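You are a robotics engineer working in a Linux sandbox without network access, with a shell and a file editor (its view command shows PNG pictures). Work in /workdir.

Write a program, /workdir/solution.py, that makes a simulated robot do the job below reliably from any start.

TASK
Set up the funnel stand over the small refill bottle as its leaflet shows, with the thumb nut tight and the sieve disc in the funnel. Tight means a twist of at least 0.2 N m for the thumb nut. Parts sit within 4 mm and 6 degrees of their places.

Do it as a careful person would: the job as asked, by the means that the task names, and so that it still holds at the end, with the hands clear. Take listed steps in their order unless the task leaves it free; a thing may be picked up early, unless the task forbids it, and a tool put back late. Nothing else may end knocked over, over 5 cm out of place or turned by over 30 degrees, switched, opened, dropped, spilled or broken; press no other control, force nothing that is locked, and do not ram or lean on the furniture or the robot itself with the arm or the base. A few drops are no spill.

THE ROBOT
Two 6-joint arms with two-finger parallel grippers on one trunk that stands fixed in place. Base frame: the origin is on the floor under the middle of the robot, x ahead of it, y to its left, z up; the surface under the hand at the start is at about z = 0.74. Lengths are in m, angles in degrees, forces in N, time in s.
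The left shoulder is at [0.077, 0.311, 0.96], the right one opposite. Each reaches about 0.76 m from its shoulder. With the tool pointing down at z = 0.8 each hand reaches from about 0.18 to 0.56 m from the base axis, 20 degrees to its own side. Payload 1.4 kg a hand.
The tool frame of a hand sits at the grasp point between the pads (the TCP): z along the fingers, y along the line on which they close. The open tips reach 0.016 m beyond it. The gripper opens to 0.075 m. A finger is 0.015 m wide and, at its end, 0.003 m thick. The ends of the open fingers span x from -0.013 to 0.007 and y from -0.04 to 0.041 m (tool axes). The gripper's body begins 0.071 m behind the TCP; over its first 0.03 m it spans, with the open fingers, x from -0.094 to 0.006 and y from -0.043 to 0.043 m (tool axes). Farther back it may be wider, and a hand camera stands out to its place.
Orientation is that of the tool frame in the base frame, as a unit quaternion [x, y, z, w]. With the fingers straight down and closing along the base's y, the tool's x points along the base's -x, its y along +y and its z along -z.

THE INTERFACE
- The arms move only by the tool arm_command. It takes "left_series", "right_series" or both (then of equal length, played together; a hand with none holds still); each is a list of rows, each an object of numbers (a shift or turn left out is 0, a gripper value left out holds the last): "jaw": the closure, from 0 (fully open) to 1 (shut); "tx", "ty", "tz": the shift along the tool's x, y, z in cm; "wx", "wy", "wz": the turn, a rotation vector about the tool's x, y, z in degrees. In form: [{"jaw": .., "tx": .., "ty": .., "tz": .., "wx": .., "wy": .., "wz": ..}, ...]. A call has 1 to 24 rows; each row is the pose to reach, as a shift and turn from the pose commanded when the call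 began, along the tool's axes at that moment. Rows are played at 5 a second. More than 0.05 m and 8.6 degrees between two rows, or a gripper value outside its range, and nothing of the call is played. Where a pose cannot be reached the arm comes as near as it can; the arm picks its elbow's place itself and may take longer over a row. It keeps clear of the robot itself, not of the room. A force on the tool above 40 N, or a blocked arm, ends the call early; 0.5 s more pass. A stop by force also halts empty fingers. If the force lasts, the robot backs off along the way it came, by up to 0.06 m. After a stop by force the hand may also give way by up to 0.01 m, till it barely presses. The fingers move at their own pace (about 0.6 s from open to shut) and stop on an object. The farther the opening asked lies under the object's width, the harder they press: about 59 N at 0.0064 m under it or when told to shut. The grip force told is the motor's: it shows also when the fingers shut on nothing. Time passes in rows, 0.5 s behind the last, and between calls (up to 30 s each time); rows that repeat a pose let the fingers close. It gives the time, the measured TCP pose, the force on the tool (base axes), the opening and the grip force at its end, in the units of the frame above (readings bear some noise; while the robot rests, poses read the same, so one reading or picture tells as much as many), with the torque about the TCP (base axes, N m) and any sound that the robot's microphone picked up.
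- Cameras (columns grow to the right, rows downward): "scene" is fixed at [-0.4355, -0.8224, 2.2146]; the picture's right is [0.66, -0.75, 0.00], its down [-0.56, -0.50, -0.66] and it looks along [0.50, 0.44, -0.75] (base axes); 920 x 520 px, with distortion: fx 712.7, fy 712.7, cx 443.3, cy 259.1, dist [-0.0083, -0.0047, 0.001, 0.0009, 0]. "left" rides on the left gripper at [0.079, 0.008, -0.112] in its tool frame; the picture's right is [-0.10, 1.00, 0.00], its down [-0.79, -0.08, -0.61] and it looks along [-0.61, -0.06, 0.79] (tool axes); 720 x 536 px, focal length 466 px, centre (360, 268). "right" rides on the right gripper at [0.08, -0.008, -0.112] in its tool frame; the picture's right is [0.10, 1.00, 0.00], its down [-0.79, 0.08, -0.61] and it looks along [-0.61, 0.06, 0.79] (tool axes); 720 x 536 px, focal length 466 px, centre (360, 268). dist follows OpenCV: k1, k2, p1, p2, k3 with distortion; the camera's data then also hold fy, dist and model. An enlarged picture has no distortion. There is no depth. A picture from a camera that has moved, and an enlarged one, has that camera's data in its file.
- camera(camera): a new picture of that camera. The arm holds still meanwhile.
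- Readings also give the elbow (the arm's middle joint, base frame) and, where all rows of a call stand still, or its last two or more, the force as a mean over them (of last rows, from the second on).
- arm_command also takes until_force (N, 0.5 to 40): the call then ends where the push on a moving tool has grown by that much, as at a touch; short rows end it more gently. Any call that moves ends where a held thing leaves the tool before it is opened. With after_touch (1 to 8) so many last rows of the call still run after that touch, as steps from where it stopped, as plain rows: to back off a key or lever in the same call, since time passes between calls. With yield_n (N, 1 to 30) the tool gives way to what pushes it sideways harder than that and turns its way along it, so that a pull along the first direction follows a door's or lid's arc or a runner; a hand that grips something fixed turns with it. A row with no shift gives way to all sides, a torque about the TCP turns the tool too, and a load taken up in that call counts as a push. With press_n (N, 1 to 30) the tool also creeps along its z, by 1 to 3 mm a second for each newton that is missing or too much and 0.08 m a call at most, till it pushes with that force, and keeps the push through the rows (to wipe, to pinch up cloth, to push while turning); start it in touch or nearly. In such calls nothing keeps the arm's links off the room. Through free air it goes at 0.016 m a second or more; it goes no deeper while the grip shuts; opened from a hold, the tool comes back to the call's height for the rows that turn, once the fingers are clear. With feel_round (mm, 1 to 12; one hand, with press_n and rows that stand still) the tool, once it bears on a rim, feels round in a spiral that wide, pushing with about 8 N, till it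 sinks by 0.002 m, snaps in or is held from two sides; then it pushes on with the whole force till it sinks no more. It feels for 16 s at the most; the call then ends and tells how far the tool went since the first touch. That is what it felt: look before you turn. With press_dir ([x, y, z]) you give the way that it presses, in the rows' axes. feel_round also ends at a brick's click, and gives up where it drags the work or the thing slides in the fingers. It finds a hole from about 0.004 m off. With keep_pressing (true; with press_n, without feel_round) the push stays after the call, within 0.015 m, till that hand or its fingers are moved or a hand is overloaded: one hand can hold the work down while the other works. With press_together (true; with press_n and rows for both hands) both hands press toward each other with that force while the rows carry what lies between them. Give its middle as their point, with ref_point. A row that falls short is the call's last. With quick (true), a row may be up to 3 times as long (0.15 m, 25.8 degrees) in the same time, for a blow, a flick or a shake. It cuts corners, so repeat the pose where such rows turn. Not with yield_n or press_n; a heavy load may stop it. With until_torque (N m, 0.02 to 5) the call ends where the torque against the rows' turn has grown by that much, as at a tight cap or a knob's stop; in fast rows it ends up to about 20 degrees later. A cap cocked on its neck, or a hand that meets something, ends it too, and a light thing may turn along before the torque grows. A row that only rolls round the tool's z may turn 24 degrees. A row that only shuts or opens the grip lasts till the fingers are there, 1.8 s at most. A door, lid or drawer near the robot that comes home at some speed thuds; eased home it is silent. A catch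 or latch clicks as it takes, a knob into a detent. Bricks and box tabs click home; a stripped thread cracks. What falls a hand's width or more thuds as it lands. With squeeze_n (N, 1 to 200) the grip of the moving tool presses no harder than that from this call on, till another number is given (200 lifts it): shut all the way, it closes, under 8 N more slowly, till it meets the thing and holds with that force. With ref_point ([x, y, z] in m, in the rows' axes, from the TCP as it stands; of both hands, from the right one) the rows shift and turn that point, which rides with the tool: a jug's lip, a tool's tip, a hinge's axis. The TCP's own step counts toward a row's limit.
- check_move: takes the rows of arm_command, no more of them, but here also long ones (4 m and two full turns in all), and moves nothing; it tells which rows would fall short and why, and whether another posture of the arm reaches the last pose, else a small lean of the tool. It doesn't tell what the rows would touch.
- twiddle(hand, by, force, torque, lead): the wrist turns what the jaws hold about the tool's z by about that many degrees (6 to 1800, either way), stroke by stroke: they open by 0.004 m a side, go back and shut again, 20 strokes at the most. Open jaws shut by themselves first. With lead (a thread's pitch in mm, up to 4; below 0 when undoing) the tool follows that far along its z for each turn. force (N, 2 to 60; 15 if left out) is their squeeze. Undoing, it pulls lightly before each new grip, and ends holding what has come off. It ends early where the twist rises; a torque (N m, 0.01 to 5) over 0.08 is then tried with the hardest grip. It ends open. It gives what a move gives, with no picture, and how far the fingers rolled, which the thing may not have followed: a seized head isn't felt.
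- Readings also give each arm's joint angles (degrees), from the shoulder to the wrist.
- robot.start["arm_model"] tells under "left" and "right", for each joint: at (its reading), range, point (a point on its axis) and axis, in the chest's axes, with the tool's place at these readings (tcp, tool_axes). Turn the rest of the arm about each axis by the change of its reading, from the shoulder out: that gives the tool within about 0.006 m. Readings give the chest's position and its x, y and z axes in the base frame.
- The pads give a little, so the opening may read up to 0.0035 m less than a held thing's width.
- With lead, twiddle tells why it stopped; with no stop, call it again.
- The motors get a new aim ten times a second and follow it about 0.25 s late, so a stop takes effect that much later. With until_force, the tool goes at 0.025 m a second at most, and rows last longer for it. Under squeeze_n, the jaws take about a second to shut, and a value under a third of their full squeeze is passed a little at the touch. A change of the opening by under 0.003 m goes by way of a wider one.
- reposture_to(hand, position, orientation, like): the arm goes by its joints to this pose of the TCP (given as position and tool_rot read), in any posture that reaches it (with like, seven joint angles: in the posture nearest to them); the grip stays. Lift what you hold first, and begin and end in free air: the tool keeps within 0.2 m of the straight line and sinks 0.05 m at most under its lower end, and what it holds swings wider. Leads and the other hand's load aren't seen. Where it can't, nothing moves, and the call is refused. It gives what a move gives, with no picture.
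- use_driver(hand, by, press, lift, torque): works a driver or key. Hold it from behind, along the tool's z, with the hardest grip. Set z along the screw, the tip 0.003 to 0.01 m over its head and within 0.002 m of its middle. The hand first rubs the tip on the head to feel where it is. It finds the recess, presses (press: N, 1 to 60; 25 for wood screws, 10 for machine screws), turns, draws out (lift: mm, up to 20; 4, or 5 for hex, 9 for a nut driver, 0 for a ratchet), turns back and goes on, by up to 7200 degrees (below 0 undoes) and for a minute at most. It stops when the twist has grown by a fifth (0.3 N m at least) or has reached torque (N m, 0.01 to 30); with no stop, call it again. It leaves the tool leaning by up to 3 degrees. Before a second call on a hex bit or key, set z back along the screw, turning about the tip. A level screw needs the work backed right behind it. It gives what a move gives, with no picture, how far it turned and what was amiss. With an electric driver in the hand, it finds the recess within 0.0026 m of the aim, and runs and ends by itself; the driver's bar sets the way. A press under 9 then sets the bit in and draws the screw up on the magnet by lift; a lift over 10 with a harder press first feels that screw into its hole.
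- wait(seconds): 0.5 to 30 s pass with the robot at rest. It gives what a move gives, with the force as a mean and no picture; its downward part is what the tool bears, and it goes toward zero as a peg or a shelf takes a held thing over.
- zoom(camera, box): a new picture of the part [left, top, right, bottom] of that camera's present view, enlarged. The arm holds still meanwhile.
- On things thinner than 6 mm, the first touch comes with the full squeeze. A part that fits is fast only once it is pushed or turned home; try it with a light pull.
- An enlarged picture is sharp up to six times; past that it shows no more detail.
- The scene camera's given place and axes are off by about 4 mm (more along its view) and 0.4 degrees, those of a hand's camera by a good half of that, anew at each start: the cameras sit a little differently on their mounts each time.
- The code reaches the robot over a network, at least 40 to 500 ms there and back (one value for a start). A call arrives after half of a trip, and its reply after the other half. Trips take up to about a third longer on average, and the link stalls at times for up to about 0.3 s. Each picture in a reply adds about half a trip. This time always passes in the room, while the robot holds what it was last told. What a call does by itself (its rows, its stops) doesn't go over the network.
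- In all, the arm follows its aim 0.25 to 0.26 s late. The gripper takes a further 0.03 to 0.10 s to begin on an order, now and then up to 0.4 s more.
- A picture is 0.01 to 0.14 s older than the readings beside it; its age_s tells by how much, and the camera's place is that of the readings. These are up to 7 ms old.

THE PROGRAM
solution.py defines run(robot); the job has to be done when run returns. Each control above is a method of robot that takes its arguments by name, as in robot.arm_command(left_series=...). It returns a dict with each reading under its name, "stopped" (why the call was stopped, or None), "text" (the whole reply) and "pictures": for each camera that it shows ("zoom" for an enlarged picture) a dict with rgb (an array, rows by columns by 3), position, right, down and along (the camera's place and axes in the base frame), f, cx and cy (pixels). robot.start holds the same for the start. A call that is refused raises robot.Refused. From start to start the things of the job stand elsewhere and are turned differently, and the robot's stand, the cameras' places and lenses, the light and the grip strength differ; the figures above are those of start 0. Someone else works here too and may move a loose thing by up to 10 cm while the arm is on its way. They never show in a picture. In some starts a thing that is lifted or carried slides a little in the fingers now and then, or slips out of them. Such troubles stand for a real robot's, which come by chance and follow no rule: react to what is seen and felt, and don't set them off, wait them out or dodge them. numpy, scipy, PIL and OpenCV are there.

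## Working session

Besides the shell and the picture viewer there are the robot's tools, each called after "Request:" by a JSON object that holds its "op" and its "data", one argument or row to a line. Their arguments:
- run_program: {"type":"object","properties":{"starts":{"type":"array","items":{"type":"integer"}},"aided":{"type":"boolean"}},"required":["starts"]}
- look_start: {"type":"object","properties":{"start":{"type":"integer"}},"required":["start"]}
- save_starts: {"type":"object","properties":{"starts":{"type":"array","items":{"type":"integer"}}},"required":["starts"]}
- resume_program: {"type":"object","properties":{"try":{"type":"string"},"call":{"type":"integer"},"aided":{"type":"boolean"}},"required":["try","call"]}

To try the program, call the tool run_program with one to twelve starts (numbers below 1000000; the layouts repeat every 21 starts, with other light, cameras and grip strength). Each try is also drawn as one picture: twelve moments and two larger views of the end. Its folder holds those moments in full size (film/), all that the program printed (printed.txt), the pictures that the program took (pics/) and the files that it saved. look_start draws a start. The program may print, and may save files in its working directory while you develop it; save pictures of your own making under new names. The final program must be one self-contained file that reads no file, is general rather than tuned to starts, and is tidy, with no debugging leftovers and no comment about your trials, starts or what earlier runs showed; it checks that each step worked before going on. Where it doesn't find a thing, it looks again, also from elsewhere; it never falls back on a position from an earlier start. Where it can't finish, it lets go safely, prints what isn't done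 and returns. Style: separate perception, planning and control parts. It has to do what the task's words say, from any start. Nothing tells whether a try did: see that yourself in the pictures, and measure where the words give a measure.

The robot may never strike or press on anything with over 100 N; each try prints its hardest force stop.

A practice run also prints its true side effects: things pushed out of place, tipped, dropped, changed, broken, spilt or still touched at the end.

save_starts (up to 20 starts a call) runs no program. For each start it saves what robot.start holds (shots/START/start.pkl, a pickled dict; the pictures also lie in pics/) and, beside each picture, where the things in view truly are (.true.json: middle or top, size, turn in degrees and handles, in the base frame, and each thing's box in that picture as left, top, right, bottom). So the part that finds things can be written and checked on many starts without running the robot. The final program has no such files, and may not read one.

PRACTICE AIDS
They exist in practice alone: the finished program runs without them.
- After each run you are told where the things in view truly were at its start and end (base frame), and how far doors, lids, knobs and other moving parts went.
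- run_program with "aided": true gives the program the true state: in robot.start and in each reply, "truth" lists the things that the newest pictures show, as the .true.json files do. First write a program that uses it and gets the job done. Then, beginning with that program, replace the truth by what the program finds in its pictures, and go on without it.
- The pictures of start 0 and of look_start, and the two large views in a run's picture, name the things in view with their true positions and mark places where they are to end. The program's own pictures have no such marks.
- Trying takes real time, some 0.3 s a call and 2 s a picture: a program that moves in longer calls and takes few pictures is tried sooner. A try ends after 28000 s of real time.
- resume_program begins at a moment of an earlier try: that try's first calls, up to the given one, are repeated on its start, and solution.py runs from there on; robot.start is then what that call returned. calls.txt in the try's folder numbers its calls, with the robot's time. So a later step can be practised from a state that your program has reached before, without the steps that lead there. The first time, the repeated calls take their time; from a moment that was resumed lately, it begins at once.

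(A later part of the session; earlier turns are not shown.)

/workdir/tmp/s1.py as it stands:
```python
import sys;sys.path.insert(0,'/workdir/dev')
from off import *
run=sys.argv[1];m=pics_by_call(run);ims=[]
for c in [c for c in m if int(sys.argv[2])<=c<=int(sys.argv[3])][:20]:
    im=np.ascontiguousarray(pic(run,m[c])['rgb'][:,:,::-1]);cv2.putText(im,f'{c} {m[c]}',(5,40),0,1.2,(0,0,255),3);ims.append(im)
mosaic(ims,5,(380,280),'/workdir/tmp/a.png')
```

Request:
{"op": "run_program", "data": {
  "starts": [272,273,274,276,277,278,279,280,282,283,289,292],
  "aided": false
}}

```text
start 272: the program ran to its end; ended at 948 s after 478 calls; force stops 0; side effects: none; picture: runs/052_start272/film.png
truly, at the start (base frame, m): drip cup middle [0.414, -0.21, 0.749], turned -23.0 degrees; small refill bottle middle [0.547, -0.246, 0.802], turned 73.0 degrees; square post middle [0.564, 0.147, 0.849], turned -82.0 degrees; ring arm middle [0.387, 0.224, 0.746], turned 54.0 degrees; small orange funnel middle [0.571, 0.326, 0.779], turned -146.0 degrees; sieve disc middle [0.236, -0.217, 0.755], turned -174.0 degrees; thumb nut middle [0.363, 0.017, 0.747], turned 9.0 degrees
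truly, at the end (base frame, m): drip cup middle [0.47, -0.084, 0.767], turned 38.0 degrees; small refill bottle middle [0.47, -0.084, 0.823], turned 118.0 degrees; square post middle [0.47, 0.009, 0.853], turned -90.0 degrees; ring arm middle [0.47, -0.049, 0.926], turned -90.0 degrees; small orange funnel middle [0.471, -0.086, 0.909], turned 124.0 degrees; sieve disc middle [0.472, -0.086, 0.949], turned 110.0 degrees; thumb nut middle [0.47, 0.009, 0.94], turned 21.0 degrees; funnel holder middle [0.556, 0.197, 0.78], turned -82.0 degrees
The funnel stand is set up.

start 273: the program ran to its end; ended at 1415 s after 678 calls; force stops 0; side effects: none; picture: runs/052_start273/film.png
truly, at the start (base frame, m): drip cup middle [0.567, -0.464, 0.749], turned -38.0 degrees; small refill bottle middle [0.524, -0.285, 0.802], turned 33.0 degrees; square post middle [0.573, 0.097, 0.849], turned -66.0 degrees; ring arm middle [0.319, 0.047, 0.746], turned -179.0 degrees; small orange funnel middle [0.433, 0.21, 0.779], turned -97.0 degrees; sieve disc middle [0.292, -0.236, 0.755], turned -166.0 degrees; thumb nut middle [0.37, 0.231, 0.747], turned -61.0 degrees
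truly, at the end (base frame, m): drip cup middle [0.521, -0.135, 0.767], turned 37.0 degrees; small refill bottle middle [0.521, -0.134, 0.823], turned 63.0 degrees; square post middle [0.52, -0.041, 0.853], turned -90.0 degrees; ring arm middle [0.521, -0.099, 0.926], turned -89.0 degrees; small orange funnel middle [0.522, -0.135, 0.909], turned -171.0 degrees; sieve disc middle [0.522, -0.134, 0.949], turned 119.0 degrees; thumb nut middle [0.52, -0.041, 0.94], turned -122.0 degrees
Setback: the post cannot be put there as it is held.
The funnel stand is set up.

start 274: the program ran to its end; ended at 1203 s after 550 calls; force stops 0; side effects: none; picture: runs/052_start274/film.png
truly, at the start (base frame, m): drip cup middle [0.292, 0.0, 0.749], turned 112.0 degrees; small refill bottle middle [0.27, -0.125, 0.802], turned 117.0 degrees; square post middle [0.512, 0.251, 0.849], turned -83.0 degrees; ring arm middle [0.294, 0.173, 0.746], turned -111.0 degrees; small orange funnel middle [0.364, 0.249, 0.779], turned 73.0 degrees; sieve disc middle [0.406, -0.206, 0.755], turned -53.0 degrees; thumb nut middle [0.597, 0.166, 0.747], turned -99.0 degrees; funnel holder middle [0.506, 0.3, 0.78], turned -83.0 degrees; funnel stand base middle [0.47, 0.0, 0.774], turned -90.0 degrees
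truly, at the end (base frame, m): drip cup middle [0.47, -0.034, 0.767], turned -173.0 degrees; small refill bottle middle [0.47, -0.034, 0.823], turned 42.0 degrees; square post middle [0.47, 0.059, 0.853], turned -90.0 degrees; ring arm middle [0.471, 0.001, 0.926], turned -90.0 degrees; small orange funnel middle [0.471, -0.035, 0.909], turned 43.0 degrees; sieve disc middle [0.47, -0.034, 0.949], turned 22.0 degrees; thumb nut middle [0.47, 0.059, 0.94], turned -158.0 degrees; funnel holder middle [0.504, 0.3, 0.78], turned -84.0 degrees
The funnel stand is set up.

start 276: the program ran to its end; ended at 1204 s after 639 calls; force stops 0; side effects: none; picture: runs/052_start276/film.png
truly, at the start (base frame, m): drip cup middle [0.403, -0.156, 0.749], turned 159.0 degrees; small refill bottle middle [0.427, -0.366, 0.802], turned 73.0 degrees; square post middle [0.628, 0.014, 0.849], turned -93.0 degrees; ring arm middle [0.496, 0.077, 0.746], turned 79.0 degrees; small orange funnel middle [0.518, 0.21, 0.779], turned -115.0 degrees; sieve disc middle [0.508, -0.342, 0.755], turned 70.0 degrees; thumb nut middle [0.591, -0.379, 0.747], turned -56.0 degrees
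truly, at the end (base frame, m): drip cup middle [0.569, -0.235, 0.767], turned 85.0 degrees; small refill bottle middle [0.569, -0.234, 0.823], turned 148.0 degrees; square post middle [0.57, -0.141, 0.853], turned -90.0 degrees; ring arm middle [0.569, -0.199, 0.926], turned -91.0 degrees; small orange funnel middle [0.569, -0.235, 0.909], turned 169.0 degrees; sieve disc middle [0.57, -0.234, 0.949], turned 21.0 degrees; thumb nut middle [0.57, -0.141, 0.94], turned -41.0 degrees
Setback: the sieve disc is not where it was.
The funnel stand is set up.

start 277: the program ran to its end; ended at 1102 s after 543 calls; force stops 0; side effects: none; picture: runs/052_start277/film.png
truly, at the start (base frame, m): drip cup middle [0.311, -0.179, 0.749], turned 148.0 degrees; small refill bottle middle [0.205, -0.448, 0.802], turned 176.0 degrees; square post middle [0.655, 0.021, 0.849], turned -155.0 degrees; ring arm middle [0.403, 0.004, 0.746], turned -144.0 degrees; small orange funnel middle [0.465, 0.054, 0.779], turned -84.0 degrees; sieve disc middle [0.424, -0.298, 0.755], turned -3.0 degrees; thumb nut middle [0.616, -0.18, 0.747], turned 38.0 degrees; funnel stand base middle [0.509, -0.156, 0.774], turned -135.0 degrees; funnel stand leaflet middle [0.722, -0.323, 0.873], turned -134.0 degrees
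truly, at the end (base frame, m): drip cup middle [0.484, -0.18, 0.767], turned 88.0 degrees; small refill bottle middle [0.484, -0.179, 0.823], turned -149.0 degrees; square post middle [0.551, -0.114, 0.853], turned -135.0 degrees; ring arm middle [0.51, -0.155, 0.926], turned -135.0 degrees; small orange funnel middle [0.484, -0.181, 0.909], turned -68.0 degrees; sieve disc middle [0.483, -0.18, 0.949], turned -49.0 degrees; thumb nut middle [0.551, -0.114, 0.94], turned -27.0 degrees
Setback: the ring arm is not where it was.
The funnel stand is set up.

start 278: the program ran to its end; ended at 1134 s after 570 calls; force stops 0; side effects: none; picture: runs/052_start278/film.png
truly, at the start (base frame, m): drip cup middle [0.413, -0.241, 0.749], turned -73.0 degrees; small refill bottle middle [0.327, -0.138, 0.802], turned -178.0 degrees; square post middle [0.593, 0.15, 0.849], turned -71.0 degrees; ring arm middle [0.35, 0.149, 0.746], turned -104.0 degrees; small orange funnel middle [0.637, -0.127, 0.779], turned 148.0 degrees; sieve disc middle [0.523, -0.405, 0.755], turned 180.0 degrees; thumb nut middle [0.379, -0.008, 0.747], turned 145.0 degrees; funnel stand base middle [0.52, -0.1, 0.774], turned -90.0 degrees; funnel holder middle [0.576, 0.197, 0.78], turned -71.0 degrees
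truly, at the end (base frame, m): drip cup middle [0.52, -0.135, 0.767], turned -14.0 degrees; small refill bottle middle [0.521, -0.134, 0.823], turned 107.0 degrees; square post middle [0.52, -0.041, 0.853], turned -90.0 degrees; ring arm middle [0.521, -0.099, 0.926], turned -89.0 degrees; small orange funnel middle [0.52, -0.135, 0.909], turned 146.0 degrees; sieve disc middle [0.521, -0.135, 0.949], turned -90.0 degrees; thumb nut middle [0.52, -0.041, 0.94], turned -179.0 degrees
The funnel stand is set up.

start 279: the program ran to its end; ended at 1361 s after 676 calls; force stops 0; side effects: none; picture: runs/052_start279/film.png
truly, at the start (base frame, m): drip cup middle [0.477, -0.298, 0.749], turned 65.0 degrees; small refill bottle middle [0.367, -0.161, 0.802], turned 109.0 degrees; square post middle [0.67, 0.131, 0.849], turned -53.0 degrees; ring arm middle [0.487, 0.244, 0.746], turned 105.0 degrees; small orange funnel middle [0.45, 0.288, 0.791], turned 28.0 degrees; sieve disc middle [0.63, -0.248, 0.755], turned -23.0 degrees; thumb nut middle [0.506, 0.101, 0.747], turned 28.0 degrees
truly, at the end (base frame, m): drip cup middle [0.569, -0.085, 0.767], turned 154.0 degrees; small refill bottle middle [0.569, -0.085, 0.823], turned 17.0 degrees; square post middle [0.57, 0.009, 0.853], turned 0.0 degrees; ring arm middle [0.57, -0.049, 0.926], turned -91.0 degrees; small orange funnel middle [0.57, -0.085, 0.909], turned -108.0 degrees; sieve disc middle [0.571, -0.087, 0.949], turned 7.0 degrees; thumb nut middle [0.57, 0.009, 0.94], turned -76.0 degrees
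Setback: the left arm did not get through (it fell short).
The funnel stand is set up.

start 280: the program ran to its end; ended at 1148 s after 288 calls; force stops 0; side effects: none; picture: runs/052_start280/film.png
truly, at the start (base frame, m): drip cup middle [0.312, -0.021, 0.749], turned -117.0 degrees; small refill bottle middle [0.349, -0.147, 0.802], turned 163.0 degrees; square post middle [0.553, 0.151, 0.849], turned -69.0 degrees; ring arm middle [0.306, 0.188, 0.746], turned 78.0 degrees; small orange funnel middle [0.575, -0.043, 0.779], turned -15.0 degrees; sieve disc middle [0.49, -0.375, 0.755], turned 71.0 degrees; thumb nut middle [0.346, -0.245, 0.747], turned 113.0 degrees; funnel stand base middle [0.47, -0.05, 0.774], turned -90.0 degrees; funnel holder middle [0.535, 0.197, 0.78], turned -69.0 degrees
truly, at the end (base frame, m): drip cup middle [0.47, -0.085, 0.767], turned -177.0 degrees; small refill bottle middle [0.47, -0.084, 0.823], turned 104.0 degrees; square post middle [0.47, 0.009, 0.853], turned -90.0 degrees; ring arm middle [0.47, -0.049, 0.923], turned -90.0 degrees; small orange funnel middle [0.575, -0.043, 0.779], turned -15.0 degrees; sieve disc middle [0.49, -0.375, 0.755], turned 71.0 degrees; thumb nut middle [0.43, -0.211, 0.747], turned 82.0 degrees; funnel holder middle [0.534, 0.197, 0.78], turned -69.0 degrees
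Setback: the thumb nut is no longer in the fingers.
Setback: there is no room to grip the thumb nut.
Setback: there is no way to take the thumb nut.
Setback: there is no room to grip the thumb nut.
Setback: there is no way to take the thumb nut.
Setback: there is no room to grip the thumb nut.
Setback: there is no way to take the thumb nut.
Setback: there is no room to grip the thumb nut.
Setback: there is no way to take the thumb nut.
Setback: there is no room to grip the thumb nut.
Setback: there is no way to take the thumb nut.
Setback: there is no room to grip the thumb nut.
Setback: there is no way to take the thumb nut.
Setback: there is no room to grip the thumb nut.
Not in place: thumb nut, funnel, sieve disc.

start 282: the program ran to its end; ended at 1149 s after 536 calls; force stops 0; side effects: none; picture: runs/052_start282/film.png
truly, at the start (base frame, m): drip cup middle [0.35, -0.338, 0.749], turned -128.0 degrees; small refill bottle middle [0.509, -0.589, 0.802], turned 44.0 degrees; square post middle [0.484, 0.104, 0.849], turned -110.0 degrees; ring arm middle [0.269, 0.025, 0.746], turned 43.0 degrees; small orange funnel middle [0.525, 0.038, 0.779], turned 87.0 degrees; sieve disc middle [0.508, -0.437, 0.755], turned 2.0 degrees; thumb nut middle [0.332, -0.086, 0.747], turned -23.0 degrees; funnel holder middle [0.501, 0.151, 0.78], turned -110.0 degrees; funnel stand base middle [0.47, -0.15, 0.774], turned -90.0 degrees
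truly, at the end (base frame, m): drip cup middle [0.47, -0.184, 0.767], turned -55.0 degrees; small refill bottle middle [0.469, -0.184, 0.823], turned 145.0 degrees; square post middle [0.47, -0.091, 0.853], turned -90.0 degrees; ring arm middle [0.47, -0.149, 0.926], turned -90.0 degrees; small orange funnel middle [0.471, -0.185, 0.909], turned 41.0 degrees; sieve disc middle [0.471, -0.186, 0.949], turned 62.0 degrees; thumb nut middle [0.47, -0.091, 0.94], turned -177.0 degrees; funnel stand base middle [0.47, -0.15, 0.774], turned -90.0 degrees; funnel holder middle [0.501, 0.15, 0.78], turned -110.0 degrees
Setback: the ring arm is no longer in the fingers.
Setback: the thumb nut is not where it was.
The funnel stand is set up.

start 283: the program ran to its end; ended at 1262 s after 611 calls; force stops 0; side effects: none; picture: runs/052_start283/film.png
truly, at the start (base frame, m): drip cup middle [0.562, -0.18, 0.749], turned 90.0 degrees; small refill bottle middle [0.291, -0.162, 0.802], turned -168.0 degrees; square post middle [0.516, 0.271, 0.849], turned -93.0 degrees; ring arm middle [0.302, 0.23, 0.746], turned 163.0 degrees; small orange funnel middle [0.339, 0.28, 0.779], turned -110.0 degrees; sieve disc middle [0.378, -0.143, 0.755], turned -79.0 degrees; thumb nut middle [0.336, 0.107, 0.747], turned 6.0 degrees; funnel holder middle [0.519, 0.321, 0.78], turned -93.0 degrees; funnel stand base middle [0.47, 0.05, 0.774], turned -90.0 degrees
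truly, at the end (base frame, m): drip cup middle [0.47, 0.015, 0.767], turned 120.0 degrees; small refill bottle middle [0.47, 0.016, 0.823], turned -77.0 degrees; square post middle [0.47, 0.109, 0.853], turned -90.0 degrees; ring arm middle [0.47, 0.051, 0.926], turned -90.0 degrees; small orange funnel middle [0.469, 0.014, 0.909], turned -138.0 degrees; sieve disc middle [0.468, 0.014, 0.949], turned -33.0 degrees; thumb nut middle [0.47, 0.109, 0.94], turned -80.0 degrees; funnel holder middle [0.517, 0.321, 0.78], turned -94.0 degrees
Setback: there is no room to grip the sieve disc.
Setback: there is no way to take the sieve disc.
Setback: the sieve disc is not where it was.
The funnel stand is set up.

start 289: the program ran to its end; ended at 1160 s after 545 calls; force stops 0; side effects: none; picture: runs/052_start289/film.png
truly, at the start (base frame, m): drip cup middle [0.517, -0.199, 0.749], turned 113.0 degrees; small refill bottle middle [0.526, -0.052, 0.802], turned 111.0 degrees; square post middle [0.49, 0.365, 0.849], turned -119.0 degrees; ring arm middle [0.364, 0.289, 0.746], turned 110.0 degrees; small orange funnel middle [0.368, 0.218, 0.779], turned -51.0 degrees; sieve disc middle [0.393, -0.116, 0.755], turned 172.0 degrees; thumb nut middle [0.364, 0.127, 0.747], turned -66.0 degrees; funnel stand base middle [0.52, 0.1, 0.774], turned -90.0 degrees; funnel holder middle [0.514, 0.409, 0.78], turned -119.0 degrees
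truly, at the end (base frame, m): drip cup middle [0.521, 0.065, 0.767], turned -157.0 degrees; small refill bottle middle [0.522, 0.066, 0.823], turned 171.0 degrees; square post middle [0.52, 0.159, 0.853], turned 180.0 degrees; ring arm middle [0.521, 0.101, 0.926], turned -89.0 degrees; small orange funnel middle [0.521, 0.065, 0.909], turned -36.0 degrees; sieve disc middle [0.522, 0.066, 0.949], turned -144.0 degrees; thumb nut middle [0.52, 0.159, 0.94], turned -16.0 degrees; funnel holder middle [0.514, 0.409, 0.78], turned -119.0 degrees
The funnel stand is set up.

start 292: the program ran to its end; ended at 1052 s after 552 calls; force stops 0; side effects: none; picture: runs/052_start292/film.png
truly, at the start (base frame, m): drip cup middle [0.406, 0.113, 0.749], turned -76.0 degrees; small refill bottle middle [0.364, -0.181, 0.802], turned -175.0 degrees; square post middle [0.539, 0.119, 0.849], turned -107.0 degrees; ring arm middle [0.285, 0.169, 0.746], turned 127.0 degrees; small orange funnel middle [0.391, 0.249, 0.779], turned -50.0 degrees; sieve disc middle [0.527, -0.363, 0.755], turned 111.0 degrees; thumb nut middle [0.234, -0.074, 0.747], turned -88.0 degrees; funnel stand base middle [0.47, -0.05, 0.774], turned -90.0 degrees; funnel holder middle [0.553, 0.167, 0.78], turned -107.0 degrees
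truly, at the end (base frame, m): drip cup middle [0.47, -0.085, 0.767], turned -151.0 degrees; small refill bottle middle [0.469, -0.084, 0.823], turned -114.0 degrees; square post middle [0.47, 0.009, 0.853], turned -90.0 degrees; ring arm middle [0.471, -0.049, 0.926], turned -90.0 degrees; small orange funnel middle [0.47, -0.085, 0.909], turned -134.0 degrees; sieve disc middle [0.469, -0.085, 0.949], turned -160.0 degrees; thumb nut middle [0.47, 0.009, 0.94], turned -67.0 degrees
Setback: the ring arm cannot be put there as it is held.
The funnel stand is set up.
```

View /workdir/runs/052_start280/film.png

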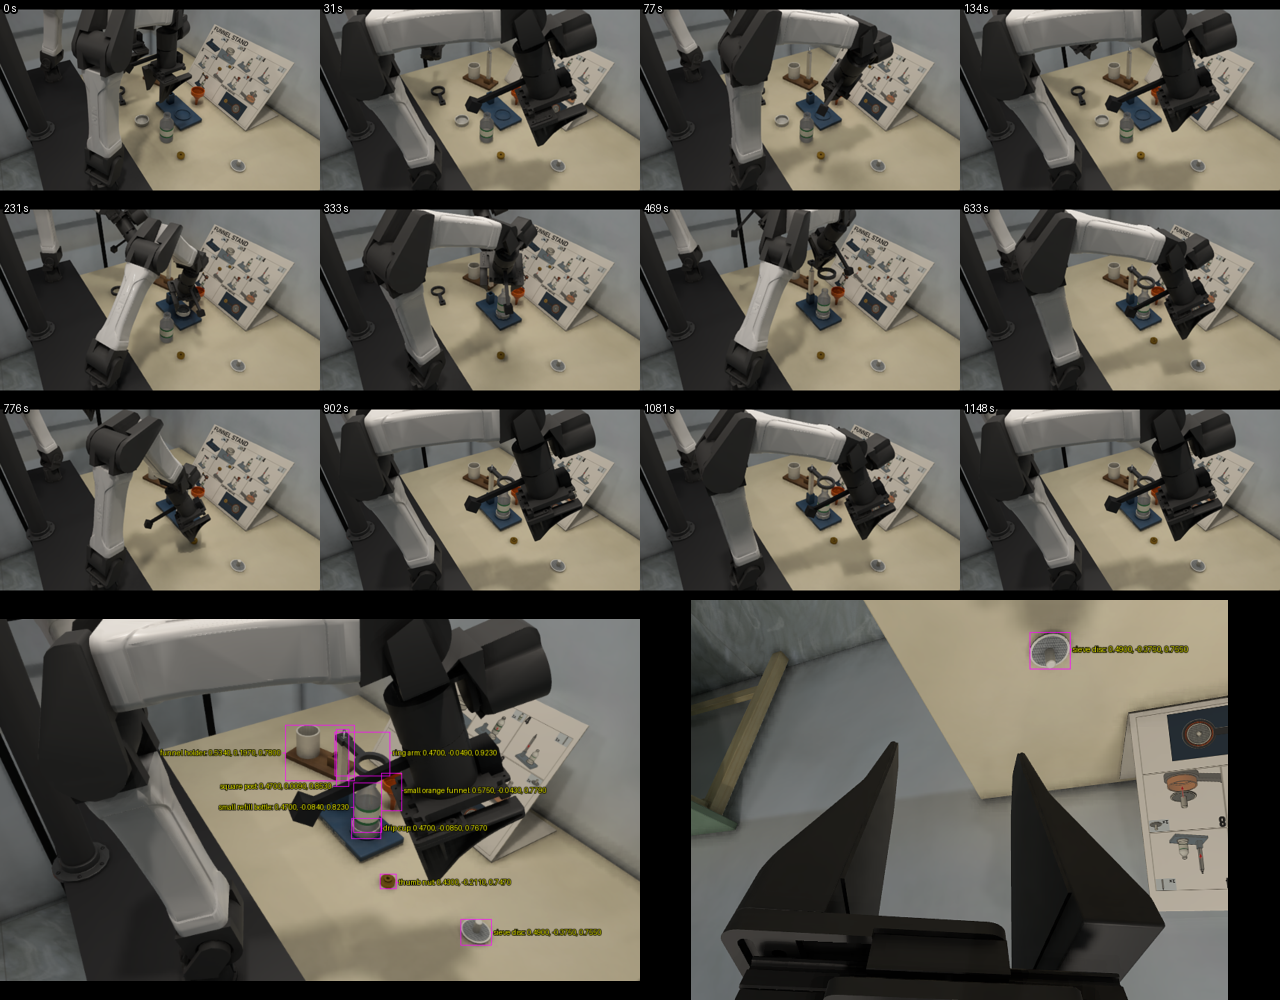

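```bash
cd /workdir; sed -n 205,290p runs/052_start280/calls.txt | tr '\n' ';'; echo; grep -n "no room to grip" -B45 -A25 solution.py | sed -n 1,140p
```

```text
205 509.4 s camera;206 511.1 s arm_command;207 511.4 s camera;208 513.1 s arm_command;209 514.5 s arm_command;210 516.1 s arm_command;211 517.3 s arm_command;212 517.6 s camera;213 520.9 s arm_command;214 526.5 s arm_command;215 527.7 s arm_command;216 528.0 s camera;217 534.4 s arm_command;218 539.6 s arm_command;219 539.9 s camera;220 549.9 s arm_command;221 555.1 s arm_command;222 557.8 s arm_command;223 558.1 s camera;224 593.5 s arm_command;225 596.5 s arm_command;226 596.9 s camera;227 632.6 s arm_command;228 635.8 s arm_command;229 636.1 s camera;230 642.1 s arm_command;231 642.4 s camera;232 652.2 s arm_command;233 652.5 s camera;234 688.2 s arm_command;235 691.2 s arm_command;236 691.5 s camera;237 726.0 s arm_command;238 729.2 s arm_command;239 729.5 s camera;240 732.9 s arm_command;241 733.3 s camera;242 740.2 s arm_command;243 740.5 s camera;244 776.3 s arm_command;245 779.3 s arm_command;246 779.6 s camera;247 814.5 s arm_command;248 817.7 s arm_command;249 818.0 s camera;250 821.4 s arm_command;251 821.7 s camera;252 828.8 s arm_command;253 829.1 s camera;254 862.7 s arm_command;255 865.7 s arm_command;256 866.0 s camera;257 898.1 s arm_command;258 901.3 s arm_command;259 901.6 s camera;260 907.7 s arm_command;261 908.0 s camera;262 917.8 s arm_command;263 918.1 s camera;264 953.9 s arm_command;265 956.9 s arm_command;266 957.2 s camera;267 991.5 s arm_command;268 994.7 s arm_command;269 995.0 s camera;270 998.5 s arm_command;271 998.8 s camera;272 1006.1 s arm_command;273 1006.4 s camera;274 1041.6 s arm_command;275 1044.6 s arm_command;276 1044.9 s camera;277 1080.6 s arm_command;278 1083.8 s arm_command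;279 1084.1 s camera;280 1090.0 s arm_command;281 1090.3 s camera;282 1100.5 s arm_command;283 1100.8 s camera;284 1135.5 s arm_command;285 1138.5 s arm_command;286 1138.8 s camera;287 1144.9 s arm_command;288 1148.1 s arm_command;
2085-                    if self.place.find(part, views, fallen=bool(part.grips)):
2086-                        views += self.inspect(part)
2087-                if not self.place.missing:
2088-                    return self.place.audit(views)
2089-        finally:
2090-            self.unexplored = []
2091-        raise Setback("not found: " + ", ".join(part.name for part in self.place.missing))
2092-
2093-    def inspect(self, part):
2094-        """Make sure of a thing by a look from nearby, with a free hand. Returns the views that it went by."""
2095-        for view in self.looks_at(carry(self.place.loose[part], part.shape.middle), 2):
2096-            if Outline(part.shape, self.place.loose[part], view, self.place.screens(part)).share > 0.5:
2097-                self.place.examine(part, view)
2098-                return [view]
2099-        return []
2100-
2101-    def watch(self, arm, point):
2102-        """Bring a hand's camera to where it sees what the other hand does at a point."""
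2103-        space, partner = self.space(arm), self.arms[other(arm.side)]
2104-        for tool in watching_looks(space, arm.tool, point, partner.tool, obstacles_in(self.place))[:5]:
2105-            route = space.route(arm.tool, tool)
2106-            if route is not None:
2107-                return arm.travel(route)
2108-
2109-    def side_views(self, arm, point):
2110-        """Enlarged views of a point from the partner hand and the scene camera, as far as they show it."""
2111-        return list(filter(None, (self.place.zoom(camera, point, 0.15) for camera in (other(arm.side), "scene"))))
2112-
2113-    def approach(self, arm, part, transfer):
2114-        """Bring the open hand near a part, looking until two views agree on its pose. Returns that pose."""
2115-        place, frame = self.place, transfer.start
2116-        self.rest(self.arms[other(arm.side)])
2117-        self.go(arm, frame @ transfer.hold @ BACK_OFF, transfer.grip.opening * MM)
2118-        for looks in range(5):
2119-            view = place.view(arm.side)
2120-            place.examine(part, view)
2121-            if not looks:
2122-                place.review(view, frame[:3, 3], part)
2123-            if part not in place.loose or not part.near(place.loose[part], transfer.start, 20, 12):
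2124-                break
2125-            before, frame = frame, part.nearest(place.loose[part], transfer.start)
2126-            if looks and part.near(frame, before, 3, 3):
2127-                return frame
2128-            tools = frame @ transfer.hold @ pose(np.outer([0, 0.02, 0.04], -Z))
2129-            if np.isinf(self.space(arm, but=[part]).strain(tools)).any():
2130:                raise Setback(f"there is no room to grip the {part.name}")
2131-            arm.line(tools[-1], 0.01)
2132-        raise Setback(f"the {part.name} is not where it was")
2133-
2134-    def grasp(self, part, transfer):
2135-        """Go to a part, see where it is now and grip it. Returns the arm."""
2136-        arm, grip = self.arms[transfer.side], transfer.grip
2137-        frame = self.approach(arm, part, transfer)
2138-        tool = frame @ transfer.hold
2139-        try:
2140-            for back in (0.02, 0):
2141-                arm.line(tool @ pose(-back * Z), 0.01)
2142-            arm.settle(tool)
2143-            arm.grip(0, part.squeeze)
2144-            if not grip.fits(arm.width):
2145-                raise Setback(f"the fingers did not close well on the {part.name}")
2146-        except Setback:
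2147-            self.let_go(arm, grip)
2148-            raise
2149-        arm.take(part, grip, replace(self.place.whereabouts(part), frame=frame))
2150-        del self.place.loose[part]
2151-        return arm
2152-
2153-    def lift(self, arm):
2154-        """Raise the part in a hand until it is seen to be well clear of where it was, or else put it back."""
2155-        load, start = arm.load, arm.tool
```

```bash
cd /workdir; python3 tmp/s1.py 052_start280 203 243; grep -n "^NUT" -B2 -A14 solution.py; grep -n "    def examine" -A22 solution.py; grep -n "    def measure" -A16 solution.py; grep -n "    def find(" -A22 solution.py; grep -n "^def locate" -A40 solution.py
```

```text
390-           Grip((95, 0, 11), 68, 75, yaws=(0, 25, 50, 130, 155, 180, 205, 230, 310, 335), cost=1)))
391-
392:NUT = Part(
393-    "thumb nut",
394-    Shape(turned([(3.25, 1, 0, 0), (3.25, 0, 0, 1), (8, 0, 0, 1), (8, 4, 0, 1), (13.3, 4, 0, 0.7), (13.3, 14, 0, 1),
395-                  (3.25, 14, 0, 1), (3.25, 1, 0, 0)], sides=24)),
396-    [drum(13.3, 0, 14)], ((-0.06, 0.33), (-1.6, -0.38), (-2.5, 0.3)),
397-    order=0, rests=((0, 0), (180, 14), (90, 13.3)), layovers=((0, 0), (90, 13.3)),
398-    grips=(Grip((0, 0, 12), 26.6, 48), Grip((0, 0, 6), 26.6, 48, 13, cost=1)), reversible=True)
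399-
400-FUNNEL = Part(
401-    "funnel",
402-    Shape(turned([(0, 0, 0, 0), (4.9, 0, 0.5, -0.5), (6.4, 30, 0, 0), (24, 62.5, 0, 0), (29, 62.5, 0.5, -1),
403-                  (29, 79, 0.4, 1), (26.3, 79, 0.4, 1), (26.3, 64.5, 0, 0.3), (21.4, 64.5, 0, 0.6), (21.4, 62.5, 0, 0),
404-                  (3, 32, 0, 0), (0, 32, 0, 0)])),
405-    [drum(6.4, 0, 33), drum(13, 33, 44), drum(21, 44, 58), drum(29, 58, 79)], ((0.34, 1.5), (-2, -0.08), (-2.5, 0)),
406-    order=0, rests=((0, 0), (180, 79), (69, 4.6)), layovers=((69, 4.6), (90, 29), (103, 46)),
1226:    def examine(self, part, view):
1227-        """Measure a loose part wherever a close view shows it; if it does not, the part is forgotten."""
1228-        if part in self.loose and self.measure(part, view):
1229-            return
1230-        if part in HOLDER_SEATS:
1231-            self.find(HOLDER, [view])
1232-        if not (self.find(part, [view]) and self.measure(part, view)):
1233-            self.loose.pop(part, None)
1234-
1235-    def check_load(self, arm, witnesses=()):
1236-        """Measure with a hand's own camera how its part sits in the fingers, where it may have slid or swung.
1237-
1238-        Witnesses are views from the side. They choose between poses that look alike from the hand.
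1239-        """
1240-        view, part, axes, screens = self.view(arm.side), arm.load.part, arm.tool[:3, :3], self.screens()
1241-        pads = carry(arm.tool, arm.load.grip.depth * MM * Z)
1242-
1243-        def best_of(guesses):
1244-            best, most = None, -np.inf
1245-            for guess in guesses:
1246-                own = fit(part.shape, guess, view, belief([5, 1, 5], [1.5, 5, 1.5], axes), screens, 0.015)
1247-                fits = [own, *(fit(part.shape, own.frame, side, belief(4, 1), screens, 0.01) for side in witnesses)]
1248-                evidence, length = np.sum([(found.evidence, found.length) for found in fits], 0)
1210:    def measure(self, part, view):
1211-        """Improve a loose part's pose by a close view. Returns whether the view shows it about there."""
1212-        screens = self.screens(part)
1213-        fits = [fit(part.shape, self.loose[part], view, prior, screens, 0.01) for prior in (ON_TABLE, ANYHOW)]
1214-        found = fits[int(fits[1].score > fits[0].score + 0.06)]
1215-        if part.reversible:
1216-            found = rightly_ended(part, found, view, screens)
1217-        if found.share < 0.2 or found.score < (0.52 if has_colour(part, found.frame, view, screens) else 0.67):
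1218-            return False
1219-        sightings = [(found.frame, trust(part, view, found))]
1220-        supports = [(berth.frame, belief([3, 3, 2], [1.5, 1.5, 5])) for berth in self.berths(part)]
1221-        supports += [(nearest_rest(part, found.frame), belief([20, 20, 2], [0.7, 0.7, 20])), (found.frame, ANYHOW)]
1222-        support = next(pair for pair in supports if discord(part, *pair, sightings) < 30)
1223-        self.loose[part] = fused(part, *support, sightings)[0]
1224-        return True
1225-
1226-    def examine(self, part, view):
--
1933:    def measure(self):
1934-        self.place.check_load(self.arm)
1935-        self.axis = pose(self.arm.held[:3, 3], self.axis[:3, :3])
1936-        self.taken = inv(self.axis @ spin(self.angle)) @ self.arm.tool
1937-
1938-    def arc(self, end, step):
1939-        """The nut's poses from the present angle to another."""
1940-        return self.axis @ spin(np.linspace(self.angle, end, int(abs(end - self.angle) / step) + 2)[1:])
1941-
1942-    def run_down(self):
1943-        """A brisk stroke. Returns whether the nut has met resistance."""
1944-        return bool(self.arm.follow(self.arc(self.last, 7 * DEG) @ self.taken, push=-1.0 * Z, until_torque=SNUG))
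1945-
1946-    def tighten(self):
1947-        """A stroke in small steps, with the twist read after each. Returns whether the nut is tight."""
1948-        for tool in self.arc(self.last, 5 * DEG) @ self.taken:
1949-            self.arm.follow([tool] * 2, push=-1.0 * Z)
1163:    def find(self, part, views, fallen=False):
1164-        """Look for a thing in views; if it was known, only around where it was. Returns whether they show it."""
1165-        before, middle = [self.loose[part]] if part in self.loose else [], part.shape.middle
1166-        guesses = [berth.frame for berth in self.berths(part)] + before
1167-        frame = locate(part, views, self.others(part), guesses, fallen=fallen)
1168-        if frame is None or any(norm(carry(frame, middle) - carry(old, middle)) > MOST_SHIFT for old in before):
1169-            return False
1170-        self.loose[part] = frame
1171-        return True
1172-
1173-    def find_receiver(self, part, views):
1174-        """Look anew for the holder or the base, when a part that is to receive another is not where it was."""
1175-        if part is HOLDER:
1176-            if not self.find(HOLDER, views):
1177-                del self.loose[HOLDER]
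1178-            return
1179-        frame = locate(BASE, views, self.loose, [self.rig.base], ROUGHLY)
1180-        if frame is not None and not BASE.near(frame, self.rig.base, 6, 2):
1181-            self.rig.base = nearest_rest(BASE, frame)
1182-
1183-    def audit(self, views):
1184-        """Unmount the parts that the views show to be out of their places. Returns those that they show nowhere."""
1185-        unseen = []
918:def locate(part, views, others, guesses=(), prior=ON_TABLE, fallen=False):
919-    """Where a part is, going by all these views; None if they do not show it.
920-
921-    It may be on the table or at one of the guesses, and if it has fallen, also on or against other things.
922-    """
923-    screens = [(thing.shape, frame) for thing, frame in others.items()]
924-    frames = [*likely_poses(part, views, others, prior), *guesses]
925-    verdicts = [weigh(part, frame, views, screens, prior) for frame in frames]
926-    if fallen:
927-        for frame in likely_poses(part, views, others, ANYHOW, PERCHES, TIPPINGS):
928-            evidence, frame = weigh(part, frame, views, screens, 4 * ANYHOW)
929-            verdicts.append((0.9 * evidence, frame))
930-    return max(verdicts, key=lambda verdict: verdict[0], default=(0, None))[1]
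931-
932-
933-# ======================================================================================
934-# Perception: where the hands and cameras truly are
935-# ======================================================================================
936-
937-def read_tool(reply, side):
938-    return pose(reply[side + "_position"], Rotation.from_quat(reply[side + "_tool_rot"]).as_matrix())
939-
940-
941-class Rig:
942-    """The errors of the readings, estimated from views of the stand's base from many sides.
943-
944-    Each camera has 24 numbers: joint zeros, joint give under weight, the pose of the arm's foot
945-    and that of the camera on its mount. The scene camera uses only the last six.
946-    """
947-
948-    def __init__(self, start):
949-        views = {name: View(name, picture) for name, picture in start["pictures"].items()}
950-        self.mounts = {side: inv(read_tool(start, side)) @ views[side].told for side in SIDES}
951-        self.errors = {name: np.zeros(24) for name in views}
952-        spread = np.r_[np.array([0.7, 0.7, 0.7, 3.5, 3.5, 4.0, 0.01, 0.05, 0.12, 0.6, 1.0, 2.0]) * DEG,
953-                       np.array([10, 10, 6]) * MM, np.array([0.4, 0.7, 0.3]) * DEG, [2.5 * MM] * 3, [0.25 * DEG] * 3]
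954-        self.priors = {name: np.diag(spread ** -2) for name in views}
955-        self.priors["scene"][18:, 18:] = belief([4, 4, 8], 0.4)
956-        self.guesses = {name: np.zeros(24) for name in views}
957-        self.base, self.sightings = None, []
958-        for side in SIDES:
```

View /workdir/tmp/a.png

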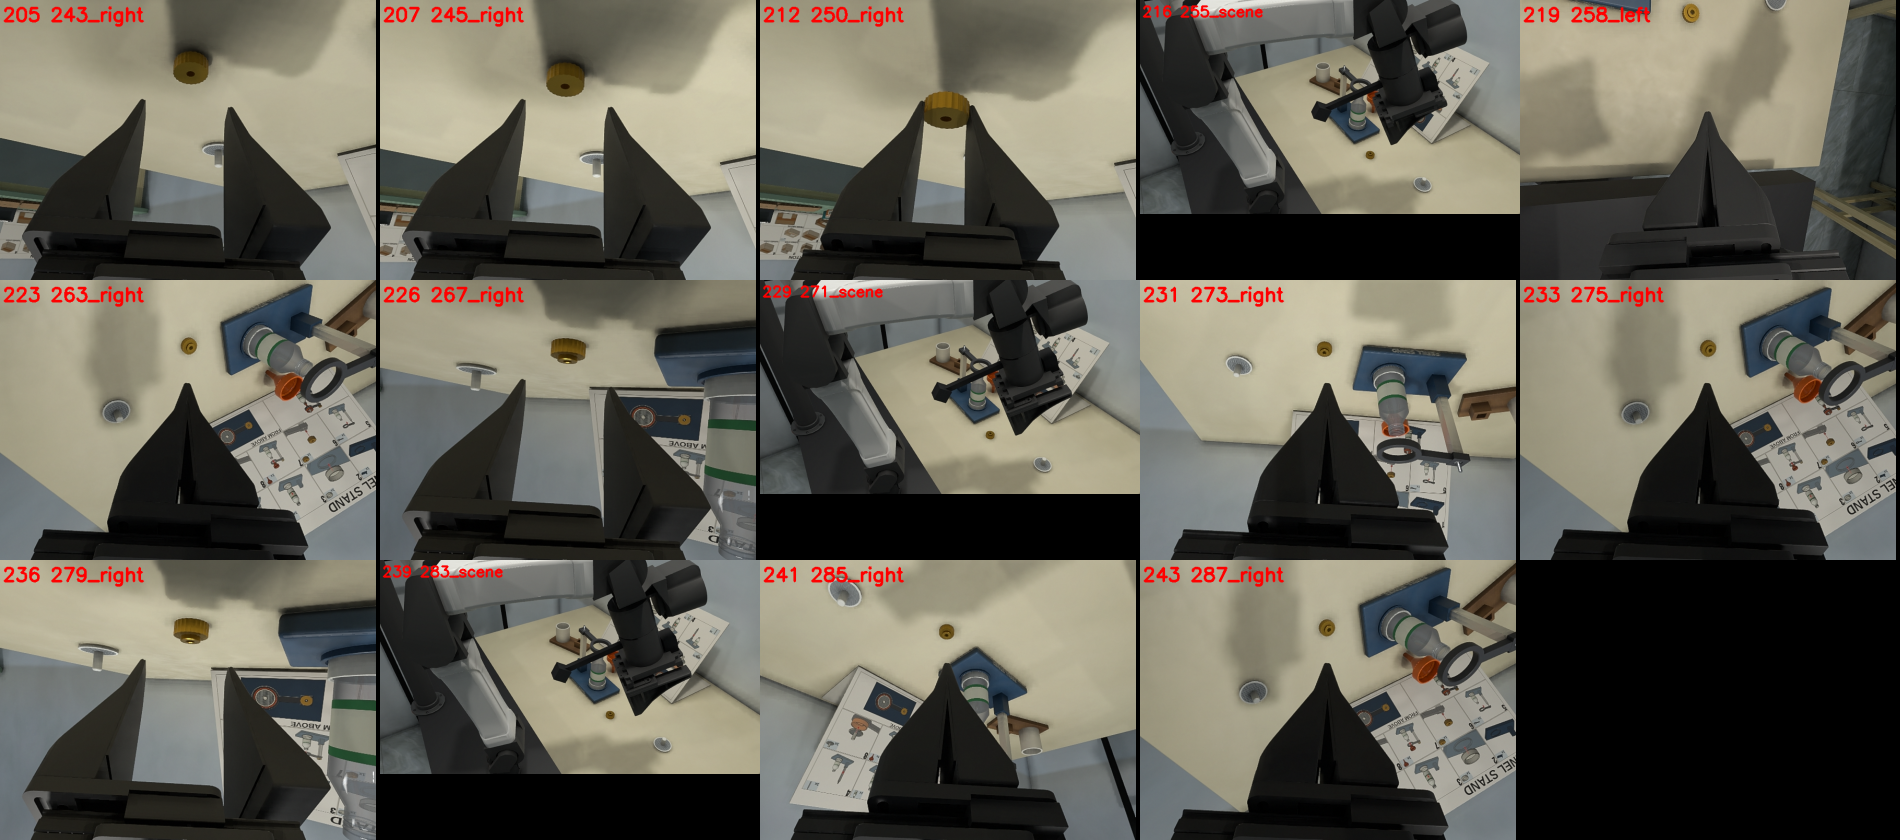

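```bash
cd /workdir; cat dev/src/55_transfers.py; sed -n '/^class Space/,/    def stops/p' dev/src/50_planning.py
```

```text
# ======================================================================================
# Planning: how to take a part so that it can also be put where it belongs
# ======================================================================================

BACK_OFF = pose([0, 0, -0.06])
LEANS = np.arange(-180, 180, 7.5) * DEG
LAYOVER_COST, BLIND_COST = 1.2, 1.0


@dataclass
class Transfer:
    side: str
    grip: Grip
    hold: np.ndarray        # the tool's pose in the part's frame
    start: np.ndarray       # the part's pose, turned as it is to be taken
    berth: Berth            # where it is to be left
    cost: float


def holds(part, grip):
    """Tool poses in a part's frame that put the pads, and nothing else, on a grip; and their costs."""
    rotations = np.concatenate([tool_turn(yaw * DEG, LEANS) for yaw in grip.yaws])
    tools = pose((np.array(grip.point) - grip.depth * rotations[..., 2]) * MM, rotations)
    balls = hand_balls(grip.opening * MM)
    room = ((Obstacle(part.bulk).distance(carry(tools, balls[:, :3])) - balls[:, 3]) / balls[:, 4]).min(-1)
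    return tools[room > 0], grip.cost + 3 * np.maximum(1 - room[room > 0], 0) ** 2


def handling_strain(space, part, berths, grasps):
    """The strain of each grasp on each twin of a part at each berth, with coming, going, lifting and turning."""
    frames = np.array([berth.frame for berth in berths])[:, None] @ part.twins()
    tools = frames @ grasps[:, None, None]
    lean, slant = np.arcsin(tools[..., 2, 0].clip(-1, 1)), tools[..., 2, 1]
    strain = np.where((tools[..., 2, 2] < 0.3) & (abs(slant) < 0.6), 0, np.inf)
    hovers = np.multiply.outer([[berth.hover] for berth in berths], Z)
    variants = [(1, tools), (0.6, tools @ BACK_OFF), (0.6, shifted(tools, hovers))]
    strokes = np.array([[berth.seat.stroke * DEG] for berth in berths])
    if strokes.any():
        variants += [(1, frames @ spin(sign * strokes) @ grasps[:, None, None]) for sign in (1, -1)]
    for weight, variant in variants:
        able = np.isfinite(strain)
        if able.any():
            strain[able] = np.maximum(strain[able], weight * space.strain(variant[able]))
    return strain + 0.15 * (lean / (20 * DEG) + 1) ** 2 + 8 * slant ** 2


def blind(space, tools):
    """Whether something hides the place of each grasp from the hand's camera as the hand comes."""
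    eyes = (tools @ BACK_OFF @ space.rig.lens(space.side))[..., :3, 3]
    return ~in_sight(eyes, tools[..., :3, 3], space.obstacles[1:], 0.035)


def table_berths(part, obstacles, frames):
    """Berths for a part in each of these poses, at free spots within easy reach: in the middle, left and right."""
    spots = table_grid(0.02).reshape(-1, 3)
    spots = spots[(spots[:, 0] > 0.26) & (spots[:, 0] < 0.54) & (spots[:, 1] > -0.5) & (spots[:, 1] < 0.33)]
    room = np.min([obstacle.distance(spots + height * Z) for obstacle in obstacles[1:] for height in (0.01, 0.07)], 0)
    merit = np.minimum(room - part.shape.radius, 0.08) - 0.15 * abs(spots[:, 0] - 0.38)
    free, berths = room > part.shape.radius + 0.01, []
    for y in (0, 0.2, -0.25) * 3:
        if free.any():
            spot = spots[free][(merit - 0.3 * abs(spots[:, 1] - y))[free].argmax()]
            berths += [Berth(shifted(frame, spot * [1, 1, 0])) for frame in frames]
            free &= norm(spots - spot, axis=1) > 0.1
    return berths


def plan_transfer(rig, part, start, goals, layovers, obstacles, variety):
    """The first leg of the easiest way from a berth to one of the goals, with up to two layovers; or None.

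    Variety is a random cost on the holds, so that one that has failed is not chosen again and again.
    """
    berths, options, tables = [start, *goals, *layovers], [], []
    for side, grip in itertools.product(SIDES, part.grips):
        grasps, costs = holds(part, grip)
        space = Space(rig, side, obstacles, grip.opening * MM, shut=grip.width * MM)
        strain = handling_strain(space, part, berths, grasps)
        strain[:, 0] += BLIND_COST * blind(space, start.frame @ part.twins() @ grasps[:, None])
        costs += np.random.default_rng(int(100 * variety)).uniform(0, variety, len(costs))
        tables.append(strain + costs[:, None, None] / 2)
        options += [(side, grip, grasp) for grasp in grasps]
    strain = np.concatenate(tables)
    least = strain.min(-1)
    onward = np.r_[np.inf, np.zeros(len(goals)), np.full(len(layovers), np.inf)]
    for _ in range(2):
        further = (least + (least + onward).min(1, keepdims=True)).min(0) + LAYOVER_COST
        onward[1:] = np.minimum(onward, further)[1:]
    totals = least[:, :1] + least + onward
    option, target = np.unravel_index(totals.argmin(), totals.shape)
    if np.isinf(totals[option, target]):
        return None
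    side, grip, grasp = options[option]
    starts, ends = (berth.frame @ part.twins() for berth in (start, berths[target]))
    sweep = effort(joints_for(side, starts @ grasp)[:, None], joints_for(side, ends @ grasp))
    twin = (strain[option, 0, :, None] + strain[option, target] + 0.5 * sweep).min(1).argmin()
    return Transfer(side, grip, grasp, starts[twin], berths[target], totals[option, target])


def plan_putting(space, tool, load, berths):
    """Of these berths the easiest for a part as it is held, turned as it is to be left; None if none will do."""
    if not berths:
        return None
    strain = handling_strain(space, load.part, berths, inv(load.frame)[None] @ pose(-0.005 * Z))[0]
    frames = np.array([berth.frame for berth in berths])[:, None] @ load.part.twins()
    strain += 0.5 * effort(joints_for(space.side, frames @ inv(load.frame)), joints_for(space.side, tool))
    berth, twin = np.unravel_index(strain.argmin(), strain.shape)
    return Berth(frames[berth, twin], berths[berth].seat) if np.isfinite(strain.min()) else None


def plan_retreat(space, tool):
    """Where to draw an open hand back to: straight behind it, unless the joints or the room call for another way."""
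    ways = np.array([(60, 0), (50, 10), (40, 25), (25, 40), (40, 0), (0, 50), (25, 0)]) * MM
    ends = np.array([shifted(tool @ pose(-back * Z), up * Z) for back, up in ways])
    return ends[(np.minimum(space.strain(ends), 9) + 0.5 * np.arange(len(ends))).argmin()]


def lies_over(upper, upper_frame, part, frame):
    """Whether a thing is in the way of lifting a part."""
    points = carry(frame, part_balls(part)[:, :3]) + np.multiply.outer(np.arange(0.012, 0.07, 0.01), Z)[:, None]
    return Obstacle(upper.bulk, upper_frame).distance(points).min() < 0.008


def easiest_corner(space, mouth, load):
    """The corner of a square hole over which the held post can best be leant."""
    corners = np.array([[1, 1, 0], [1, -1, 0], [-1, 1, 0], [-1, -1, 0]]) @ mouth[:3, :3].T
    frames = np.array([[tilted_in(mouth, corner, 10, 3, height) for height in (16, -2)] for corner in corners])
    costs = space.strain(frames @ inv(load.frame)).max(1) - 0.1 * corners @ outward(space.side, mouth)
    return corners[costs.argmin()]


def stroke_ends(space, frame, load):
    """How far the held nut can be turned back and on from a pose without strain."""
    ends, limit = [], space.strain(frame @ inv(load.frame)) + 0.15
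    for sign in (1, -1):
        angles = sign * np.arange(25, 61, 5) * DEG
        easy = np.cumprod(space.strain(frame @ spin(angles) @ inv(load.frame)) < limit)
        ends.append(angles[max(0, easy.sum() - 1)])
    return ends


def tilted_in(mouth, corner, tilt, inset, height):
    """The post's pose when it leans over a corner of its foot, with that corner inset and raised by so many mm."""
    swing = unit(np.cross(Z, corner)) * tilt * DEG
    return shifted(pivoted(mouth, mouth[:3, 3] + 0.008 * corner, swing), (height * Z - inset * corner) * MM)


def parking(place, part):
    """Berths off the stand where a part can be left: its seat in the holder, and places on the table."""
    frames = np.concatenate([part.lying(rest, 30 * DEG) for rest in part.layovers])
    return place.berths(part, [HOLDER_SEATS]), table_berths(part, obstacles_in(place), frames)


def refuges(place, arm):
    """Lists of berths for the part in a hand, from the safest to those where it may topple: upright, and as held."""
    part = arm.load.part
    holder, table = parking(place, part)
    yield [*holder, *table, arm.load.origin]
    yield table
    yield table_berths(part, obstacles_in(place), part.lying((0, 0), 30 * DEG))
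    points = carry(arm.held, part_balls(part)[:, :3])
    frame = shifted(arm.held, -np.r_[points[:, :2].mean(0), points[:, 2].min() - TABLE])
    yield table_berths(part, obstacles_in(place), spin(np.arange(0, 360, 30) * DEG) @ frame)


def plan_move(place, part, goals, variety, *ignored):
    """The first transfer on a loose part's way to one of the goals; None if there is no way."""
    start, obstacles = place.whereabouts(part), obstacles_in(place, part, *ignored)
    transfer = plan_transfer(place.rig, part, start, goals, [], obstacles, variety)
    if transfer is None or transfer.cost > 2 + variety / 4:
        transfer = plan_transfer(place.rig, part, start, goals, sum(parking(place, part), []), obstacles, variety)
    return transfer


def plan_adjustment(place, part, frame):
    """How to grip a mounted part that has a pose a little off its place."""
    goals = [Berth(place.things[part])]
    transfer = plan_transfer(place.rig, part, Berth(frame), goals, [], obstacles_in(place, part), 0)
    if transfer is None:
        raise Setback(f"there is no way to set the {part.name} right")
    return transfer


def plan_step(place, part, variety):
    """The part to move next and how, for this one to come on the stand: itself, or one that is in its way.

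    The transfer is None if there is no way.
    """
    frame, goals = place.loose[part], place.berths(part, [STAND_SEATS])
    others = [thing for thing in place.loose if thing.grips and thing is not part]
    blockers = [thing for thing in others if lies_over(thing, place.loose[thing], part, frame)]
    transfer = None if blockers else plan_move(place, part, goals, variety)
    if not blockers and (transfer is None or transfer.cost > 3.3 + variety):
        for thing in others:
            if min(norm(place.loose[thing][:2, 3] - end[:2, 3]) for end in (frame, goals[0].frame)) < 0.17:
                eased = plan_move(place, part, goals, variety, thing)
                if eased and (transfer is None or eased.cost < transfer.cost - 1):
                    blockers.append(thing)
    for thing in blockers:
        for berths in filter(None, parking(place, thing)):
            aside = plan_move(place, thing, berths, variety)
            if aside:
                return thing, aside
    return part, transfer
class Space:
    """The room that one arm has, with its fingers this far open and perhaps a part in them."""

    def __init__(self, rig, side, obstacles, width=OPEN, load=None, shut=None):
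        self.rig, self.side, self.obstacles = rig, side, obstacles
        balls = hand_balls(width, shut)
        if load:
            held = part_balls(load.part)
            balls = np.vstack([balls, np.c_[carry(load.frame, held[:, :3]), held[:, 3:]]])
        self.centres = balls[:, :3]
        self.radii = np.r_[balls[:, 3], 0.048, np.full(9, 0.045)]
        self.comfort = np.r_[balls[:, 4], np.full(10, 0.02)]

    def gaps(self, joints):
        """The distance of each ball of the arm from the nearest obstacle."""
        points, axes, tool = self.rig.links(self.side, joints)
        shares = np.linspace(0, 1, 7)[:, None]
        arm = [points[..., 4:5, :] + 0.07 * axes[..., 4:5, :], (points[..., 3:4, :] + points[..., 4:5, :]) / 2,
               points[..., 2:3, :] * shares + points[..., 3:4, :] * (1 - shares),
               0.75 * points[..., 2:3, :] + 0.25 * points[..., 1:2, :]]
        centres = np.concatenate([carry(tool, self.centres), *arm], -2)
        return np.min([obstacle.distance(centres) for obstacle in self.obstacles], 0) - self.radii

    def strain(self, tools):
        """How tight each pose is for joints and room: 0 is easy, infinite is not possible."""
        joints = self.rig.joints(self.side, tools).reshape(-1, 6)
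        margin, strain = joint_margin(joints), np.full(len(joints), np.inf)
        able = margin > 1.5 * DEG
        if able.any():
            room = (self.gaps(joints[able]) / self.comfort).min(-1)
            strain[able] = np.where(room > 0, 3 * np.maximum(1 - room, 0) ** 2, np.inf)
            strain[able] += 2 * np.maximum(1 - margin[able] / (18 * DEG), 0) ** 2
            strain[able] += np.clip((STEADY_ELBOW - joints[able, 2]) / (10 * DEG), 0, 1.4) ** 2
        return strain.reshape(tools.shape[:-2])

    def stops(self, start, goal):
```

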